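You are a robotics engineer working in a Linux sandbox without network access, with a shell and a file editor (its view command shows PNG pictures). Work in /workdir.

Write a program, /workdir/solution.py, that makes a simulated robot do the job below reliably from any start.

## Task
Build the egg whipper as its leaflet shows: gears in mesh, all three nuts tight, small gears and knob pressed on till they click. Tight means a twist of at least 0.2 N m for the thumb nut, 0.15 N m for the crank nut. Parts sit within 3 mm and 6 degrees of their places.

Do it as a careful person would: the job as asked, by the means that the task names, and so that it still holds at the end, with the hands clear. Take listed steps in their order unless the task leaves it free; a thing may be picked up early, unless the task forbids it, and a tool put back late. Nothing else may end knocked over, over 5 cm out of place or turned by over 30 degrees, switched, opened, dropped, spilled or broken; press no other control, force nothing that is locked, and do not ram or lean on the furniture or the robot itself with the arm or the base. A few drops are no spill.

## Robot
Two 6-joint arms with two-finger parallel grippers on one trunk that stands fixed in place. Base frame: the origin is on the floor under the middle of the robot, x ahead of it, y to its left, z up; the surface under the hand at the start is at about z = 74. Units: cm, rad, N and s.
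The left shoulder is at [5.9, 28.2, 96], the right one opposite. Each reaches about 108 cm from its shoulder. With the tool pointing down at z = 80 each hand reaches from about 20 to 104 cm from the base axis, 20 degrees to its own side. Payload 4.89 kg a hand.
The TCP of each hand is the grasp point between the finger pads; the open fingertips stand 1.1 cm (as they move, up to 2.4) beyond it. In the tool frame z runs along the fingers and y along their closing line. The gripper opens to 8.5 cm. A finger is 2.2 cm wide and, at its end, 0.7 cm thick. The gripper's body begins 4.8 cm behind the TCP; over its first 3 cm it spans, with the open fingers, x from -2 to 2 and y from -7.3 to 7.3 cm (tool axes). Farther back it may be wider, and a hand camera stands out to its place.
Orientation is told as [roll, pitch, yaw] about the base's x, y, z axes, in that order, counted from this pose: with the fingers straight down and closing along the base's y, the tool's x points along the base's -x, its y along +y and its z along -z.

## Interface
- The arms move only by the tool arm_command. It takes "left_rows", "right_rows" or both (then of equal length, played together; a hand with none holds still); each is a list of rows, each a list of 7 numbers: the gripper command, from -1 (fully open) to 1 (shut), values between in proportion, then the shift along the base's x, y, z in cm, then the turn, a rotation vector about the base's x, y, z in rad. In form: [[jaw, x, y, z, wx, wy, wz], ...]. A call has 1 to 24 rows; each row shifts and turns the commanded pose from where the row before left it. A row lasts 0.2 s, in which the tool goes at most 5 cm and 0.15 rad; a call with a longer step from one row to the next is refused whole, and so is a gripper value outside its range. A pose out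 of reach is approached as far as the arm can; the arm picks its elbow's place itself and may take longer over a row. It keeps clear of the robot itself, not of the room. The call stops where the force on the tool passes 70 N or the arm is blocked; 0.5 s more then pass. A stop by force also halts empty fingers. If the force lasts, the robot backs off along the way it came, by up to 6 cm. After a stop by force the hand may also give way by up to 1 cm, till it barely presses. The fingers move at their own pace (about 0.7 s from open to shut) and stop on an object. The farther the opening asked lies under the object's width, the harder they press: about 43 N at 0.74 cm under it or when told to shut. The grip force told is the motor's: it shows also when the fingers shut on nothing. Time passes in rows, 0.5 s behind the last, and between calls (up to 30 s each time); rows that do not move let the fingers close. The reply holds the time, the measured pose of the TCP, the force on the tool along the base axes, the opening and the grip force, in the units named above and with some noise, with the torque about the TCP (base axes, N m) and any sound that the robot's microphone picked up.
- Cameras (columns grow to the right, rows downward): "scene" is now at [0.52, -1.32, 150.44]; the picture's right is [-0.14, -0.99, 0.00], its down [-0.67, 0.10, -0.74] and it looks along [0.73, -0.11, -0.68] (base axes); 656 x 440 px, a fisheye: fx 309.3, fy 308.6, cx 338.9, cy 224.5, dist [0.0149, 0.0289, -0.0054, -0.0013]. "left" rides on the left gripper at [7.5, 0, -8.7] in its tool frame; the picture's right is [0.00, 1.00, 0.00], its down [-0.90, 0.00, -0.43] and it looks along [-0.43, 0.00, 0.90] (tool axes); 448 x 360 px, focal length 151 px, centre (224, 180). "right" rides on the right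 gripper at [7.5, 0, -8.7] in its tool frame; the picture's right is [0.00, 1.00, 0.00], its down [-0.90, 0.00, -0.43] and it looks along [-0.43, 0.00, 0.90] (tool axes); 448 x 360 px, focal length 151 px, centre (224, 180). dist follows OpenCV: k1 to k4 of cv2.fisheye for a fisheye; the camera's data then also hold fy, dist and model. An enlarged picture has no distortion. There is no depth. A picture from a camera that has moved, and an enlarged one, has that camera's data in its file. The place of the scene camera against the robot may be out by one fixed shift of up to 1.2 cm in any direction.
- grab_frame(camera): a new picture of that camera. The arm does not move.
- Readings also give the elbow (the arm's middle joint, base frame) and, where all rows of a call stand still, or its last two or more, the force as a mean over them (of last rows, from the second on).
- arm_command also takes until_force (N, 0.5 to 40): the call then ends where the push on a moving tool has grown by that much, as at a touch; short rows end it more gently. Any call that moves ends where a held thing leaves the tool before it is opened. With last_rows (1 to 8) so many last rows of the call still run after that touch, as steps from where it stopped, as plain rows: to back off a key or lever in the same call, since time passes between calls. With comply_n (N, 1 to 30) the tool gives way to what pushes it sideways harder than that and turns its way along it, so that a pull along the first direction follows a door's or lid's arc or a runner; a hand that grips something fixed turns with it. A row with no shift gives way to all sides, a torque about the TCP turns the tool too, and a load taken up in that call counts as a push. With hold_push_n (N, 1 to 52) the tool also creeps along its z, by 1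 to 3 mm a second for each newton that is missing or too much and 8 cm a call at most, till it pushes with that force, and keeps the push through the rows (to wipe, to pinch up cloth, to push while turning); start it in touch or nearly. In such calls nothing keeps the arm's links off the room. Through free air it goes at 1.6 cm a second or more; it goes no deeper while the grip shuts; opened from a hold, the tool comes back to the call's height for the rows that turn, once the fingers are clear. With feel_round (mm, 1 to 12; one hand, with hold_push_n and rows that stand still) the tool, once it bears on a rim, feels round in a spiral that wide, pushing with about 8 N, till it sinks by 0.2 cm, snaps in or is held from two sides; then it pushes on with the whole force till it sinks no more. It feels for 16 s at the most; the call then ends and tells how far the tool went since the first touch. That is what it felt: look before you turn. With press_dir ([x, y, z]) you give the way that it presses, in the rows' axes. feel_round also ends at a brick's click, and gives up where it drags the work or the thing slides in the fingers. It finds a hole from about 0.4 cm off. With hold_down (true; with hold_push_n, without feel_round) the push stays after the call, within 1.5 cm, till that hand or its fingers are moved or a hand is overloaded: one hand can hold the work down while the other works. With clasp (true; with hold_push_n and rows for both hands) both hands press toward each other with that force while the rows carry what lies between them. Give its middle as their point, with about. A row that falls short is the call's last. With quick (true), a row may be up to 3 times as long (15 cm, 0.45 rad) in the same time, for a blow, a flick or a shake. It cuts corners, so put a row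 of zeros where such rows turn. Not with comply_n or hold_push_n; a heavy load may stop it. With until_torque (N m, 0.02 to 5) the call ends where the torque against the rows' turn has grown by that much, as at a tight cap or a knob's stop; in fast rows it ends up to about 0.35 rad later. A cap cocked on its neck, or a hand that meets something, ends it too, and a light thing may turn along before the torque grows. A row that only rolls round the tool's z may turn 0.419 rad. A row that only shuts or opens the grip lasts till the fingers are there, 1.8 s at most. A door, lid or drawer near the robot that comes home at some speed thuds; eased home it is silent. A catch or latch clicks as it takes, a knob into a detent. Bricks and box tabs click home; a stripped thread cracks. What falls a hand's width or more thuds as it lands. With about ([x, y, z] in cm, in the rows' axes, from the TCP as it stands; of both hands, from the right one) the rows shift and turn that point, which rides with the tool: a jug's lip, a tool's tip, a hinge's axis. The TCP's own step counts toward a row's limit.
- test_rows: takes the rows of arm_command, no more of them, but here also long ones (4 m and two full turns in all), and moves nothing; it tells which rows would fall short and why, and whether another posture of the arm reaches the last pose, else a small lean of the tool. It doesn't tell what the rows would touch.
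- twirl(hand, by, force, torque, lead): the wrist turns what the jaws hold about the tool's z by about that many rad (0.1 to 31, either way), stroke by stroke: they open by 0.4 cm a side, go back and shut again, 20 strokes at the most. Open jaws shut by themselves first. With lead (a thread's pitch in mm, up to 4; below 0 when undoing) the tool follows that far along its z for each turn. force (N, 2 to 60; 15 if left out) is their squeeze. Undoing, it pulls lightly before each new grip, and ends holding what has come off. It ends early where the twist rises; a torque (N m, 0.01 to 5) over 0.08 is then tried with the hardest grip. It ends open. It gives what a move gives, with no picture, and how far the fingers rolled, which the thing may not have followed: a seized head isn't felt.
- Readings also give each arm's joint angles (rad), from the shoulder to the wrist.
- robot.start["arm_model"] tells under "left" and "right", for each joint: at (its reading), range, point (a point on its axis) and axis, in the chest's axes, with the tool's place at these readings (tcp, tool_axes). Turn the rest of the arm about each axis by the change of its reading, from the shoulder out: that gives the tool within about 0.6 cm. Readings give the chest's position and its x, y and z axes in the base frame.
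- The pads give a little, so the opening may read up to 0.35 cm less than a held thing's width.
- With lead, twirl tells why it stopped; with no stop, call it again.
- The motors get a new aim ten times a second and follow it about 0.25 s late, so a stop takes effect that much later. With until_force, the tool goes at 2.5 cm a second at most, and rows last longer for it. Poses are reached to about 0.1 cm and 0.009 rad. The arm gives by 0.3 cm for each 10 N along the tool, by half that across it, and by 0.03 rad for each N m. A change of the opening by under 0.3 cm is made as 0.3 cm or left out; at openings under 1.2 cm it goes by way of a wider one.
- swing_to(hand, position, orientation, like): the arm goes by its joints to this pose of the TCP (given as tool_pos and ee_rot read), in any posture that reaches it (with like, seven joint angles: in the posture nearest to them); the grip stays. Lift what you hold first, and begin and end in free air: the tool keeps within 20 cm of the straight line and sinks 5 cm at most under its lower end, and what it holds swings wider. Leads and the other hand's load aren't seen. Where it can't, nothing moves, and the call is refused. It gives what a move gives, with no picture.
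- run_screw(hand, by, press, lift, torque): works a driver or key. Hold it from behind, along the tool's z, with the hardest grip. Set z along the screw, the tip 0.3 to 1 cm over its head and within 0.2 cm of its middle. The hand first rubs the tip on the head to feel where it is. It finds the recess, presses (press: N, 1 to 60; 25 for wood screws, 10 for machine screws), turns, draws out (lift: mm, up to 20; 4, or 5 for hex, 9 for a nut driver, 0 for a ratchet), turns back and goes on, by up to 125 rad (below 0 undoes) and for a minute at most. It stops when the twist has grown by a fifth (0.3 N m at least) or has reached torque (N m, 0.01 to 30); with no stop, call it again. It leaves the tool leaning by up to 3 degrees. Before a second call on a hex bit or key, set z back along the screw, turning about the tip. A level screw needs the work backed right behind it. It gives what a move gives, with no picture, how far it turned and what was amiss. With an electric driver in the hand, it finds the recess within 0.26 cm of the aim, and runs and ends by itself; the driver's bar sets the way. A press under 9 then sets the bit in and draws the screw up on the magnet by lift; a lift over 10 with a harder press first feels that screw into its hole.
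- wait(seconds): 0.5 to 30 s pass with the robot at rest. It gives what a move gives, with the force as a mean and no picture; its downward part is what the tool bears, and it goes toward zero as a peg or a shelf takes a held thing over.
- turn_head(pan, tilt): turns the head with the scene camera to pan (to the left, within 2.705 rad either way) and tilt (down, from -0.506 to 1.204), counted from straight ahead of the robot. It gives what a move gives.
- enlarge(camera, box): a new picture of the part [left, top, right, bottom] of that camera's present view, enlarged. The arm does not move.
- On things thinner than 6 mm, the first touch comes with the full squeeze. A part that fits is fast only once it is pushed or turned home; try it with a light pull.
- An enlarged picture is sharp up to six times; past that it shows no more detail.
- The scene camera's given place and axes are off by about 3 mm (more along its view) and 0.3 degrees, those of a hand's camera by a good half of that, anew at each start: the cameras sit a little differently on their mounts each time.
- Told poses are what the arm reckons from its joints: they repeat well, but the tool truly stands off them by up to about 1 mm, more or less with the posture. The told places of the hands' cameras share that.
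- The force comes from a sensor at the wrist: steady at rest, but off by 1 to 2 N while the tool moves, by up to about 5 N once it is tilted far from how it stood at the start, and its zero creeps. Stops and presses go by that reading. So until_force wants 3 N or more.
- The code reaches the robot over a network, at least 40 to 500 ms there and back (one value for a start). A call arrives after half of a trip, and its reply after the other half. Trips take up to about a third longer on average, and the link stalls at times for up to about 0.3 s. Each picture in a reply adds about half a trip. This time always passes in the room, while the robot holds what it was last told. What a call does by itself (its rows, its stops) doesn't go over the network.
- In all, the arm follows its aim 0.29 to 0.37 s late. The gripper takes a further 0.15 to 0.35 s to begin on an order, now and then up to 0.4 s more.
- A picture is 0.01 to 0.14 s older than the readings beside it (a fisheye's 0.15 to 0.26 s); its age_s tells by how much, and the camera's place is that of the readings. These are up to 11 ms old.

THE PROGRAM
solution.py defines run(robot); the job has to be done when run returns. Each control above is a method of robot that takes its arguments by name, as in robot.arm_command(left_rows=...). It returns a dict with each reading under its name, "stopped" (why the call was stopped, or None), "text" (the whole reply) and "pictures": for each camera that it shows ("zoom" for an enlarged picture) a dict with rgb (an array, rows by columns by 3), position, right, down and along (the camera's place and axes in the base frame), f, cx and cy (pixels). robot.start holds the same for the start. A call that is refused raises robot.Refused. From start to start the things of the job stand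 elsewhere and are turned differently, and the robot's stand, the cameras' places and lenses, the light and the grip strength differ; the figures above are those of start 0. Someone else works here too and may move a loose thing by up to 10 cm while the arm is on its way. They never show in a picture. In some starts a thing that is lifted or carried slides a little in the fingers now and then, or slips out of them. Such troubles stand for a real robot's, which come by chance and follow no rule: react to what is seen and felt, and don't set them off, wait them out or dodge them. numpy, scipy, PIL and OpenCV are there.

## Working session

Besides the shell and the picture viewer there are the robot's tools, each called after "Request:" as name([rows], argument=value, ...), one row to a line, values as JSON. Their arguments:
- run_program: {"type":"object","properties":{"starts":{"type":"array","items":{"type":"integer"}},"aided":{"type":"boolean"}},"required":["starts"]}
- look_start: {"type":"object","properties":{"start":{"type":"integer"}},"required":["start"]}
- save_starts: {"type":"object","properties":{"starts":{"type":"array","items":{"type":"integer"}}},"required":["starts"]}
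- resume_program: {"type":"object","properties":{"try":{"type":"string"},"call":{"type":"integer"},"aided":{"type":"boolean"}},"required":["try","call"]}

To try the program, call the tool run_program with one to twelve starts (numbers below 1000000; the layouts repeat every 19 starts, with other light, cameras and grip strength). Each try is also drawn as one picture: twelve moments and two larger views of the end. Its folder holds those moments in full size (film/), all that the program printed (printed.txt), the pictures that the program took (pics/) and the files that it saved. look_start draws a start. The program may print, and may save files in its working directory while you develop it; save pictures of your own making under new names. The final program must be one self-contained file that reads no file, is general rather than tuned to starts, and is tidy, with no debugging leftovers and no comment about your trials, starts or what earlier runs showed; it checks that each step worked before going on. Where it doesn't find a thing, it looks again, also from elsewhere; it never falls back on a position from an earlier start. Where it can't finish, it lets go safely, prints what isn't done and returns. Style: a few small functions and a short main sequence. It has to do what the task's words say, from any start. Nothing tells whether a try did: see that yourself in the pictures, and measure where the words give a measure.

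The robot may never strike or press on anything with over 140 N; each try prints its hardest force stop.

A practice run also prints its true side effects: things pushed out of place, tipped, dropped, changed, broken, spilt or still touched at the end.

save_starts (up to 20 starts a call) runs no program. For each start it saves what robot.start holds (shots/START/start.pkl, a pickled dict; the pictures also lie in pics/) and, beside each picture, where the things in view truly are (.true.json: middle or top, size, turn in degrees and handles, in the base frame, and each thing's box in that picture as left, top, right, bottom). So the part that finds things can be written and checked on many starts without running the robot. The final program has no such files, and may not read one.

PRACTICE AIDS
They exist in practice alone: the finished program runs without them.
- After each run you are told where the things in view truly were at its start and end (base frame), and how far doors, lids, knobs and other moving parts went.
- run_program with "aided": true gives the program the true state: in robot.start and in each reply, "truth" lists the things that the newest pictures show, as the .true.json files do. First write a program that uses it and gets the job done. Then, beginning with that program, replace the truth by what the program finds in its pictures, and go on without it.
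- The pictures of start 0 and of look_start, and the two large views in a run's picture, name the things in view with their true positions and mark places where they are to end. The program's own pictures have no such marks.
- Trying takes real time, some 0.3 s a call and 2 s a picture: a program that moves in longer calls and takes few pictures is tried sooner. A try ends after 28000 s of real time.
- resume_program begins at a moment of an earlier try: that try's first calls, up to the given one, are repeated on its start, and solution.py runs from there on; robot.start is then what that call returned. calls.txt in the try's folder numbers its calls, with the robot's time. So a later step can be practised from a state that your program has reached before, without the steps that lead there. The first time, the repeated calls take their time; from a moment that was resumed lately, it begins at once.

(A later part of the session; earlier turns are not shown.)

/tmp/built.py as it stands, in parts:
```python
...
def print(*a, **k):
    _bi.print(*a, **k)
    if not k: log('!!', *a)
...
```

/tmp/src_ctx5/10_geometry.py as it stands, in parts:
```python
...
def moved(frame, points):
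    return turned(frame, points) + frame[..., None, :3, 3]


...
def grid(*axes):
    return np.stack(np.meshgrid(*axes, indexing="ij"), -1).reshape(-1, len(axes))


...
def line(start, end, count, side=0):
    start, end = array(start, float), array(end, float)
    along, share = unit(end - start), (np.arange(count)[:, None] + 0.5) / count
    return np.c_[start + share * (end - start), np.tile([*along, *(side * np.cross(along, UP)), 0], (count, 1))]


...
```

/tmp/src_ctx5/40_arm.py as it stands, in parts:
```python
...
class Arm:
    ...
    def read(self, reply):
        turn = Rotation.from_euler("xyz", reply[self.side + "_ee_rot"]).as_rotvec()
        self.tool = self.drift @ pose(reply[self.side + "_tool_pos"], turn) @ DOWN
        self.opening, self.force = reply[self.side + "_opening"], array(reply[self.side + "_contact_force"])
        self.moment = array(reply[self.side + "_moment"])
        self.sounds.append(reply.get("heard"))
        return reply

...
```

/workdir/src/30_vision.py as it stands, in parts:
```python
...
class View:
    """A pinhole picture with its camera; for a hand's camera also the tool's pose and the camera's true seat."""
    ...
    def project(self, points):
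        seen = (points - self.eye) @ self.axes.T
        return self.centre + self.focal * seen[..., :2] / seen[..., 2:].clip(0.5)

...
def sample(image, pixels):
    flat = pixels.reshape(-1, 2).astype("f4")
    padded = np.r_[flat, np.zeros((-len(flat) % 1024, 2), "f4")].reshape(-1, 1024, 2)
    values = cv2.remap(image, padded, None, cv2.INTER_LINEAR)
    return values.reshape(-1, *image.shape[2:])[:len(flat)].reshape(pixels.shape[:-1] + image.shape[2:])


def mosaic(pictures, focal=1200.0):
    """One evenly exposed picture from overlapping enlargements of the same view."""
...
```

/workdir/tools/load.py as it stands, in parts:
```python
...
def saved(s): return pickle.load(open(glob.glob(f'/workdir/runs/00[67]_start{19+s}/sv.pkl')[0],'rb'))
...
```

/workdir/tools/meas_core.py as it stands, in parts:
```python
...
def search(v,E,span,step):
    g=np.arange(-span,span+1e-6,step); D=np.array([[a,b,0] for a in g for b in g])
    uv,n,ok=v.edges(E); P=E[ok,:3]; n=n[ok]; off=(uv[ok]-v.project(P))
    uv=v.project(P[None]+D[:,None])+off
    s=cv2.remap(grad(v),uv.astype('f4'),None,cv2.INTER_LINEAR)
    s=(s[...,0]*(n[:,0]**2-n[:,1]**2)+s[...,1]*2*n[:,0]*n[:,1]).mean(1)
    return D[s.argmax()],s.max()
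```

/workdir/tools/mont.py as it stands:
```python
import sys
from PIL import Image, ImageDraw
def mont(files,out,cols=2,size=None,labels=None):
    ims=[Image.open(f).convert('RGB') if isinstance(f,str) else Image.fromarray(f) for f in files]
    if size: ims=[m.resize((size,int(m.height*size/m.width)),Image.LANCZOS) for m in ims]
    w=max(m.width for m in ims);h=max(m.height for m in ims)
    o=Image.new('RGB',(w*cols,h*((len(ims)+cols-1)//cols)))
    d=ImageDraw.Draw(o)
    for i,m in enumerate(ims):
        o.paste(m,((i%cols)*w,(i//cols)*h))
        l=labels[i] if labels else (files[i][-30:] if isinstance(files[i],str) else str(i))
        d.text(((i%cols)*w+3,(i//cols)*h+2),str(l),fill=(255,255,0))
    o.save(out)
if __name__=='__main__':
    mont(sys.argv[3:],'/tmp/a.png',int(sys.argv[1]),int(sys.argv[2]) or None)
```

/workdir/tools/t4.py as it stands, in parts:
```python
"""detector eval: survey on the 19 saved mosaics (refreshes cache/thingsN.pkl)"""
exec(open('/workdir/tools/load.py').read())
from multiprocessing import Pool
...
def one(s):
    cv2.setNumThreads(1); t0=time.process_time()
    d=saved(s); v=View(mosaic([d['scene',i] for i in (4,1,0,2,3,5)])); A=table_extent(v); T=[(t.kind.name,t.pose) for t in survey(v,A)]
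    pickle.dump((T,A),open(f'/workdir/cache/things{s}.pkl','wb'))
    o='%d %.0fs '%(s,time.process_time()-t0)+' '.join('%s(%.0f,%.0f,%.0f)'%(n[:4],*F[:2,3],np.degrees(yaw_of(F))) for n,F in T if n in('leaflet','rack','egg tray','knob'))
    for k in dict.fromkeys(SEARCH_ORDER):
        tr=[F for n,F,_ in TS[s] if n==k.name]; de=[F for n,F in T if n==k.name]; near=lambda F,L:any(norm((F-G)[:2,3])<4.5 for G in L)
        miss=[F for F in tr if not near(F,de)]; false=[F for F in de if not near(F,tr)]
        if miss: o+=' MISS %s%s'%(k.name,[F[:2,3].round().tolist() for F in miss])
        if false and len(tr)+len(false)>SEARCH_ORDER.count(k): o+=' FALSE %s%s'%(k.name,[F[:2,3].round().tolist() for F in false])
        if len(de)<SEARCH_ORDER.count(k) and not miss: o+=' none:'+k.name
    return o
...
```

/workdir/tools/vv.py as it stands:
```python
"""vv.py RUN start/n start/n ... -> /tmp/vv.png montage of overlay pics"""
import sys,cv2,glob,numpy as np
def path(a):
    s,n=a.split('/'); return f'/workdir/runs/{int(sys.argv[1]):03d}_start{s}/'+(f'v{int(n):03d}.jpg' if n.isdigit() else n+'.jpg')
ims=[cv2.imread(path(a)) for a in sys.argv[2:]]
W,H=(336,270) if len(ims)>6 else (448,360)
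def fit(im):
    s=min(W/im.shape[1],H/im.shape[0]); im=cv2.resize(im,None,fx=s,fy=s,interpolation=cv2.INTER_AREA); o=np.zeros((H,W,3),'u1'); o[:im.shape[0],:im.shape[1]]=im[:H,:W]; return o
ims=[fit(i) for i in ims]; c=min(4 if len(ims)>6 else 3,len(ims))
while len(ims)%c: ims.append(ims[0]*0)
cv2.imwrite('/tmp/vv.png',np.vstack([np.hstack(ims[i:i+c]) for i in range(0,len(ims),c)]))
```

```bash
cd /workdir && python3 tools/vv.py 19 7/86 4/90 0/90 1/95 7/9 1/9 0/12 4/5 4/67 0/64 7/62 0/59; grep -E "v(089|090|091|092) " runs/019_start0/log.txt; grep -E "v09[4-7] " runs/019_start1/log.txt; grep -E "v0(08|09|10|11|12) " runs/019_start7/log.txt
```

```text
  v089 fit base n=1 sup=0.93 at [49.841 -4.813 74.027] d=[-0.035 -0.014 -0.001] tilt=[-0.001 -0.   ] dyaw=0.000
  v090 fit bridge n=1 sup=0.57 at [ 47.474 -12.678  95.774] d=[-0.003  0.009  0.001] tilt=[-0.004  0.002] dyaw=-0.004
  v091 fit bridge n=1 sup=0.96 at [ 47.466 -12.662  95.329] d=[0.011 0.003 0.446] tilt=[-0.002 -0.056] dyaw=-0.008
  v092 fit bridge n=1 sup=0.95 at [49.777 -4.758 93.849] d=[-0.003 -0.001 -0.002] tilt=[-0.002  0.002] dyaw=0.000
  v094 fit base n=1 sup=0.91 at [52.065 -2.053 74.012] d=[-0.045  0.029 -0.003] tilt=[ 0.001 -0.   ] dyaw=0.000
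  v095 fit bridge n=1 sup=0.56 at [49.815  3.369 95.784] d=[0.002 0.001 0.004] tilt=[0.005 0.002] dyaw=-0.000
  v096 fit bridge n=1 sup=0.93 at [49.828  3.439 95.331] d=[-0.07   0.008  0.458] tilt=[-0.018 -0.04 ] dyaw=-0.001
  v097 fit bridge n=1 sup=0.97 at [52.085 -1.954 93.801] d=[-0.     0.001  0.002] tilt=[ 0.003 -0.   ] dyaw=-0.000
  v008 fit base n=1 sup=1.00 at [52.518 -5.71  74.009] d=[0.019 0.008 0.006] tilt=[0. 0.] dyaw=-0.000
  v009 fit bowl n=1 sup=0.46 at [42.473 -4.902 93.801] d=[0.    0.001 0.002] tilt=[0.001 0.006] dyaw=0.000
  v010 fit bowl n=1 sup=0.83 at [42.555 -4.998 93.714] d=[0.004 0.135 0.077] tilt=[-0.01   0.018] dyaw=0.000
  v011 fit bowl n=1 sup=0.81 at [52.5   -5.705 89.438] d=[ 0.001  0.    -0.   ] tilt=[-0.    -0.001] dyaw=-0.000
  v012 fit bowl n=1 sup=0.90 at [52.521 -5.677 75.649] d=[0.003 0.032 0.04 ] tilt=[0.    0.001] dyaw=-0.000
```

View /tmp/vv.png

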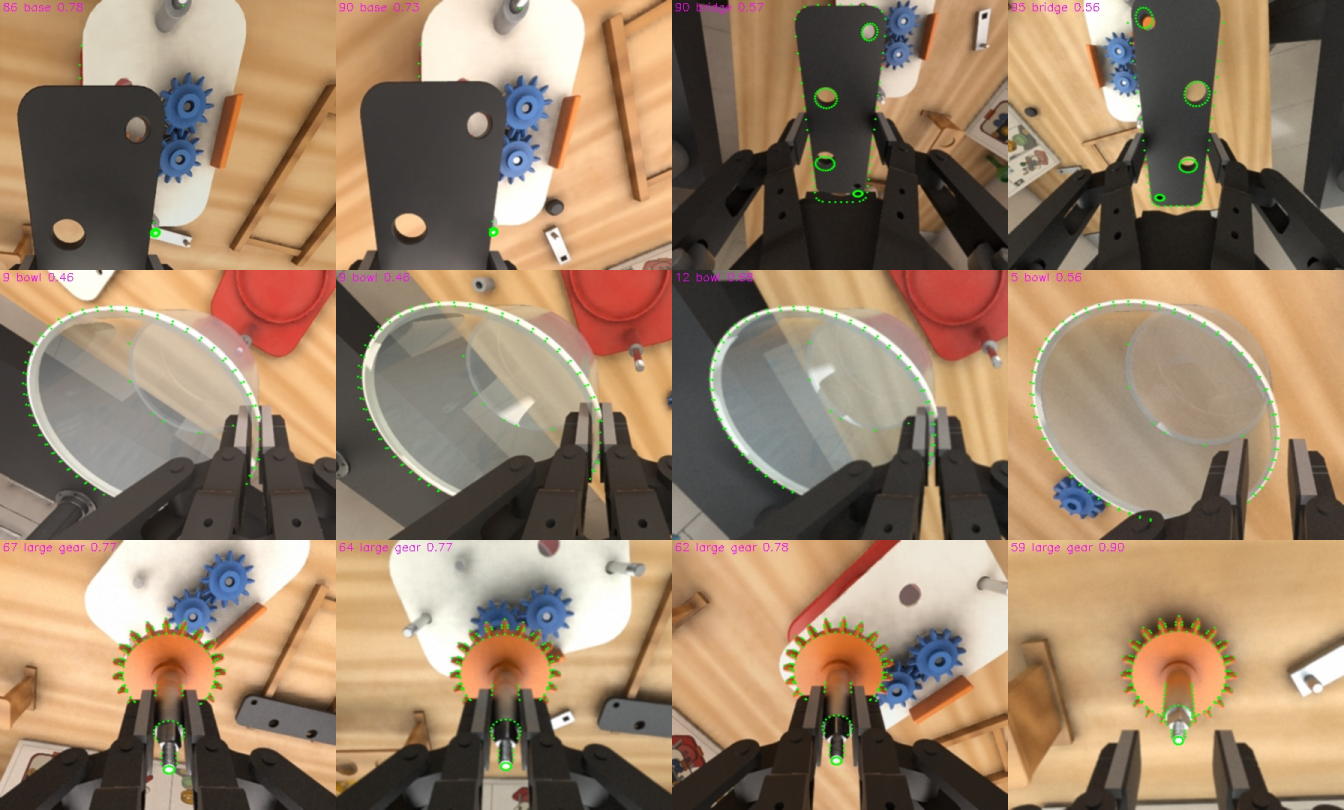

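```bash
cd /workdir && for s in 0 1 4 7; do echo "== $s"; grep -n "step 9 " -A22 runs/019_start$s/log.txt | cut -c1-170; done; grep -n "bridge" runs/018_start0/log.txt | head -20 | cut -c1-170
```

```text
== 0
178:-- step 9 bridge call 242
179-  v085 fit bridge n=1 sup=0.98 at [68.223 18.027 75.376] d=[ 0.069 -0.042  0.513] tilt=[-0.007 -0.002] dyaw=-0.005
180-  pick left bridge [68.223 18.027 75.376] tilt 0
181-  v086 fit bridge n=2 sup=0.99 at [68.203 18.041 75.377] d=[-0.02   0.013  0.002] tilt=[-0.006  0.001] dyaw=-0.001
182-  v087 fit bridge n=1 sup=0.82 at [68.261 18.022 75.366] d=[-0.    -0.033  0.001] tilt=[-0.008 -0.002] dyaw=0.005
183-  held open=5.80
184-  v088 fit deck n=1 sup=0.97 at [49.924 -4.826 83.228] d=[0.041 0.033 0.001] tilt=[0.001 0.   ] dyaw=0.002
185-  v089 fit base n=1 sup=0.93 at [49.841 -4.813 74.027] d=[-0.035 -0.014 -0.001] tilt=[-0.001 -0.   ] dyaw=0.000
186-  v090 fit bridge n=1 sup=0.57 at [ 47.474 -12.678  95.774] d=[-0.003  0.009  0.001] tilt=[-0.004  0.002] dyaw=-0.004
187-  v091 fit bridge n=1 sup=0.96 at [ 47.466 -12.662  95.329] d=[0.011 0.003 0.446] tilt=[-0.002 -0.056] dyaw=-0.008
188-  v092 fit bridge n=1 sup=0.95 at [49.777 -4.758 93.849] d=[-0.003 -0.001 -0.002] tilt=[-0.002  0.002] dyaw=0.000
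189-  v093 fit bridge n=1 sup=0.96 at [49.778 -4.868 93.765] d=[-0.002 -0.    -0.002] tilt=[-0.002  0.001] dyaw=-0.000
190-  lined [-0.047 -0.053] [-1.407 -0.366  3.574]
191-  #261 r402 arm_c {'until_force': 6.0} z=89.24 F=[ 0.   0.2 -0.8] M=[ 0.04 -0.02 -0.01] open=5.80  
192-  #262 r405 arm_c {'until_force': 6.0} z=88.87 F=[ 0.8 -0.3  1. ] M=[ 0.04  0.09 -0.02] open=5.80 stopped in row 3 (left hand): FORCE 
193-  left [ 0.033 -0.096  0.033] True
194-  v094 fit bridge n=1 sup=0.84 at [49.868 -4.869 86.426] d=[ 0.043 -0.053 -0.001] tilt=[-0.005  0.   ] dyaw=0.002
195-   TRUE bridge plate W [-0.047  1.887 12.775] yaw 104.0 tilt 4 [86.2, 87.4]
196-== s09 done: call 265 t=403.0 real=408
197--- step 10 thumb nut call 265
198-  v095 fit thumb nut n=1 sup=0.90 at [42.253 40.774 74.053] d=[ 0.002 -0.003  0.053] tilt=[0. 0.] dyaw=-0.000
199-  pick left thumb nut [42.253 40.774 74.053] tilt 0
200-  v096 fit thumb nut n=2 sup=0.90 at [42.255 40.775 74.048] d=[ 0.002  0.001 -0.005] tilt=[ 0. -0.] dyaw=-0.000
== 1
182:-- step 9 bridge call 243
183-  v089 fit bridge n=1 sup=0.35 at [72.628 19.929 75.614] d=[ 0.016 -0.033  0.423] tilt=[0.027 0.023] dyaw=0.002
184-  v090 fit bridge n=1 sup=1.00 at [72.637 18.294 75.411] d=[-0.005  0.096  0.368] tilt=[ 0.007 -0.006] dyaw=-0.003
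185-  pick left bridge [72.637 18.294 75.411] tilt 1
186-  v091 fit bridge n=2 sup=0.92 at [72.669 18.292 75.427] d=[ 0.032 -0.001  0.015] tilt=[-0.002 -0.007] dyaw=0.000
187-  v092 fit bridge n=1 sup=0.93 at [72.628 18.335 75.466] d=[-0.012  0.019 -0.003] tilt=[-0.002 -0.005] dyaw=0.000
188-  held open=5.80
189-  v093 fit deck n=1 sup=1.00 at [52.169 -2.038 83.216] d=[ 0.022 -0.031  0.001] tilt=[0.001 0.   ] dyaw=0.001
190-  v094 fit base n=1 sup=0.91 at [52.065 -2.053 74.012] d=[-0.045  0.029 -0.003] tilt=[ 0.001 -0.   ] dyaw=0.000
191-  v095 fit bridge n=1 sup=0.56 at [49.815  3.369 95.784] d=[0.002 0.001 0.004] tilt=[0.005 0.002] dyaw=-0.000
192-  v096 fit bridge n=1 sup=0.93 at [49.828  3.439 95.331] d=[-0.07   0.008  0.458] tilt=[-0.018 -0.04 ] dyaw=-0.001
193-  v097 fit bridge n=1 sup=0.97 at [52.085 -1.954 93.801] d=[-0.     0.001  0.002] tilt=[ 0.003 -0.   ] dyaw=-0.000
194-  v098 fit bridge n=1 sup=0.97 at [52.072 -2.01  93.751] d=[0.    0.    0.001] tilt=[ 0.003 -0.001] dyaw=0.000
195-  lined [0.001 0.047] [0.757 2.533 4.427]
196-  #264 r386 arm_c {'until_force': 6.0} z=89.19 F=[ 0.   0.4 -0.5] M=[0.   0.01 0.  ] open=5.80  
197-  #265 r389 arm_c {'until_force': 6.0} z=88.81 F=[0.  0.3 0.8] M=[-0.03  0.02  0.02] open=5.80 stopped in row 3 (left hand): FORCE 
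198-  left [0.071 0.016 0.059] True
199-  v099 fit bridge n=1 sup=0.90 at [52.096 -2.131 86.403] d=[ 0.025 -0.074 -0.009] tilt=[-0.003  0.007] dyaw=-0.002
200-   TRUE bridge plate W [ 0.066  1.666 12.787] yaw 73.0 tilt 4 [86.2, 87.4]
201-== s09 done: call 268 t=362.3 real=392
202--- step 10 thumb nut call 268
203-  v100 fit thumb nut n=1 sup=0.90 at [58.329 30.679 74.024] d=[ 0.051 -0.081  0.024] tilt=[ 0. -0.] dyaw=-0.000
204-  pick left thumb nut [58.329 30.679 74.024] tilt 0
== 4
169:-- step 9 bridge call 232
170-  v086 fit bridge n=1 sup=0.99 at [67.84  23.911 75.309] d=[0.003 0.024 0.1  ] tilt=[-0.049 -0.002] dyaw=0.001
171-  pick left bridge [67.84  23.911 75.309] tilt 3
172-  v087 fit bridge n=2 sup=0.93 at [67.813 23.924 75.321] d=[-0.026  0.013  0.011] tilt=[-0.031  0.002] dyaw=-0.001
173-  v088 fit bridge n=1 sup=0.89 at [67.806 23.918 75.328] d=[-0.001 -0.001  0.007] tilt=[-0.029  0.002] dyaw=0.002
174-  held open=5.81
175-  v089 fit deck n=1 sup=1.00 at [51.423  1.127 83.223] d=[ 0.048 -0.072  0.   ] tilt=[0.001 0.   ] dyaw=-0.005
176-  v090 fit base n=1 sup=0.73 at [51.376  1.138 74.023] d=[-0.088  0.01  -0.001] tilt=[-0.001  0.   ] dyaw=-0.000
177-  v091 fit bridge n=1 sup=0.89 at [55.458 -5.773 95.829] d=[-0.008  0.01  -0.006] tilt=[-0.     0.005] dyaw=-0.003
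178-  v092 fit bridge n=1 sup=0.85 at [51.312  1.165 93.837] d=[-0.008  0.006 -0.005] tilt=[ 0.002 -0.005] dyaw=-0.001
179-  v093 fit bridge n=1 sup=0.88 at [51.426  1.161 93.788] d=[-0.006  0.002 -0.004] tilt=[0.002 0.004] dyaw=-0.000
180-  lined [0.057 0.018] [-3.58   3.147  3.752]
181-  #251 r427 arm_c {'until_force': 6.0} z=88.93 F=[0.4 0.3 0.1] M=[0.   0.09 0.03] open=5.81 stopped in row 24 (left hand): FORCE 
182-  #252 r454 arm_c {'hold_push_n': 8, 'feel_round': 3, 'press_dir': [0, 0, -1]} z=88.33 F=[-0.1 -0.9  2.1] M=[ 0.    0.08 -0.02] open=5.81 stopped in row 2 (left hand)
183-  left [ 0.013  0.143 -0.08 ] True
184-  v094 fit bridge n=1 sup=0.97 at [51.357  1.203 86.418] d=[-0.011  0.06  -0.005] tilt=[-0.007 -0.003] dyaw=-0.013
185-   TRUE bridge plate W [ 0.079  1.875 12.778] yaw 148.0 tilt 4 [86.2, 87.4]
186-== s09 done: call 255 t=458.1 real=459
187--- step 10 thumb nut call 255
188-  v095 fit thumb nut n=1 sup=1.00 at [80.708 43.899 73.972] d=[ 0.008  0.    -0.028] tilt=[0. 0.] dyaw=0.000
189-  pick left thumb nut [80.708 43.899 73.972] tilt 0
190-  v096 fit thumb nut n=2 sup=0.99 at [80.708 43.891 73.981] d=[-0.    -0.008  0.009] tilt=[ 0. -0.] dyaw=0.000
191-  v097 fit thumb nut n=1 sup=0.99 at [80.732 43.854 73.976] d=[0.002 0.017 0.008] tilt=[-0.     0.001] dyaw=-0.000
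== 7
165:-- step 9 bridge call 222
166-  v082 fit bridge n=1 sup=1.00 at [62.867 21.455 75.396] d=[ 0.008 -0.034  0.404] tilt=[-0.009  0.003] dyaw=-0.003
167-  pick left bridge [62.867 21.455 75.396] tilt 1
168-  v083 fit bridge n=2 sup=0.98 at [62.848 21.46  75.355] d=[-0.02   0.005 -0.041] tilt=[-0.004  0.001] dyaw=-0.001
169-  v084 fit bridge n=1 sup=0.93 at [62.879 21.453 75.343] d=[ 0.009 -0.018 -0.004] tilt=[-0.005  0.002] dyaw=0.005
170-  held open=5.79
171-  v085 fit deck n=1 sup=1.00 at [52.527 -5.579 83.225] d=[-0.086 -0.078 -0.   ] tilt=[-0.     0.001] dyaw=-0.004
172-  v086 fit base n=1 sup=0.78 at [52.506 -5.613 74.025] d=[ 0.037  0.021 -0.   ] tilt=[-0.     0.001] dyaw=-0.000
173-  v087 fit bridge n=1 sup=0.86 at [60.637 -8.422 95.837] d=[-0.01   0.001 -0.008] tilt=[-0.007 -0.003] dyaw=0.001
174-  v088 fit bridge n=1 sup=0.89 at [52.53  -5.656 93.849] d=[-0.007  0.001 -0.006] tilt=[ 0. -0.] dyaw=-0.001
175-  lined [ 0.024 -0.052] [1.052 0.255 2.789]
176-  #239 r403 arm_c {'until_force': 6.0} z=89.05 F=[-0.5  0.7  0.4] M=[-0.07 -0.18 -0.01] open=5.79 stopped in row 24 (left hand): FORCE 
177-  #240 r412 arm_c {'hold_push_n': 8, 'feel_round': 3, 'press_dir': [0, 0, -1]} z=88.30 F=[-1.   0.5  0.9] M=[-0.03  0.04 -0.01] open=5.79 stopped in row 2 (left hand)
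178-  left [-0.008  0.026 -0.031] True
179-  v089 fit bridge n=1 sup=0.92 at [52.461 -5.567 86.474] d=[-0.045  0.038  0.049] tilt=[-0.004 -0.002] dyaw=-0.004
180-   TRUE bridge plate W [-0.032  1.82  12.774] yaw -172.0 tilt 4 [86.2, 87.4]
181-== s09 done: call 243 t=404.9 real=414
182--- step 10 thumb nut call 243
183-  v090 fit thumb nut n=1 sup=0.85 at [46.035 46.378 73.999] d=[ 0.029 -0.015 -0.001] tilt=[ 0. -0.] dyaw=0.000
184-  pick left thumb nut [46.035 46.378 73.999] tilt 0
185-  v091 fit thumb nut n=2 sup=0.62 at [46.044 46.428 74.021] d=[0.009 0.05  0.022] tilt=[0. 0.] dyaw=0.000
186-  v092 fit thumb nut n=1 sup=0.94 at [46.067 46.425 73.971] d=[0.009 0.013 0.017] tilt=[0.001 0.002] dyaw=-0.000
187-  held open=2.75
7:   TRUE bridge plate W [11.349 -7.969  1.575] yaw 151.0 tilt 11 [73.9, 77.3]
13:  v005 fit bridge n=1 sup=0.70 at [49.607 -4.639 86.426] d=[-0.288  0.193 -0.   ] tilt=[-0.  0.] dyaw=-0.027
27:   TRUE bridge plate W [11.535 -7.568  1.576] yaw 151.0 tilt 11 [73.9, 77.3]
```

```bash
cd /workdir && python3 - <<'E'
import re
t=open('runs/019_start0/full.txt').read()
for c in re.split(r'\n(?=#\d+ )',t):
    n=int(re.match(r'#(\d+)',c)[1])
    if 246<=n<=268 and 'left_tool_pos' in c:
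        g=lambda k:re.search(k+r': (.*)',c)[1]
        print(n,g('time'),g('left_tool_pos'),g('left_contact_force'),g('left_moment'),g('left_opening'),g('left_gripper_force'))
E
grep -n "step 9\|step 10" runs/019_start0/log.txt
```

```text
246 375.8 [69.93, 16.77, 79.88] [0.8, -0.8, 0.6] [0.11, 0.1, -0.02] 7.2 0.1
248 377.1 [69.94, 16.78, 78.93] [0.0, -0.6, 0.7] [0.09, 0.0, 0.0] 7.17 0.1
249 378.6 [69.94, 16.78, 77.36] [0.6, -1.2, 0.3] [0.17, 0.08, 0.0] 7.17 0.1
250 380.6 [69.94, 16.79, 77.38] [0.6, -1.3, 0.0] [0.19, 0.09, -0.01] 5.8 43.2
252 382.7 [69.88, 16.81, 80.34] [0.8, -0.8, -1.5] [0.12, 0.13, -0.03] 5.8 42.5
253 389.4 [45.44, -12.13, 97.7] [0.6, -0.3, -1.5] [0.05, 0.1, -0.01] 5.8 42.6
257 391.9 [47.75, -4.12, 96.27] [0.4, -0.6, -0.9] [0.09, 0.05, -0.03] 5.8 42.5
259 393.1 [47.73, -4.22, 96.17] [0.5, -1.0, -0.2] [0.16, 0.07, -0.01] 5.8 42.6
261 399.0 [47.79, -4.28, 89.24] [0.0, 0.2, -0.8] [0.04, -0.02, -0.01] 5.8 42.4
262 400.5 [47.81, -4.28, 88.87] [0.8, -0.3, 1.0] [0.04, 0.09, -0.02] 5.8 42.6
263 401.9 [47.81, -4.27, 88.87] [0.6, -0.6, 0.2] [0.08, 0.1, -0.01] 6.8 0.2
264 403.0 [47.79, -4.25, 91.85] [0.4, -0.9, -0.1] [0.12, 0.06, -0.02] 6.8 0.1
266 406.4 [45.42, 34.08, 87.21] [0.4, -1.2, 0.0] [0.16, 0.07, -0.01] 4.2 0.0
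178:-- step 9 bridge call 242
197:-- step 10 thumb nut call 265
```

```bash
cd /workdir && cat > /tmp/b.py <<'E'
exec(open('/workdir/tools/load.py').read())
ims=[]
for s in range(19):
    d=saved(s); T,A=pickle.load(open(f'cache/things{s}.pkl','rb')); F=[F for n,F in T if n=='bridge'][0]
    v=View(mosaic([d['scene',i] for i in (4,1,0,2,3,5)]))
    P=grid(np.arange(8,-6,-.08),np.arange(-13,13,.08),[0.4])[:,[1,0,2]]
    im=sample(v.rgb,v.project(moved(F,P))).reshape(175,-1,3).clip(0,255).astype('u1').copy()
    for x in range(-8,9,2): cv2.line(im,(int((x+13)/.08),0),(int((x+13)/.08),8 if x else 20),(0,255,0))
    cv2.putText(im,str(s),(3,14),0,.5,(255,0,255),1); ims.append(im)
ims.append(ims[0]*0)
cv2.imwrite('/tmp/k.png',np.vstack([np.hstack(ims[i:i+4]) for i in range(0,20,4)])[...,::-1])
E
OMP_NUM_THREADS=1 python3 /tmp/b.py
```

```text
(no output)
```

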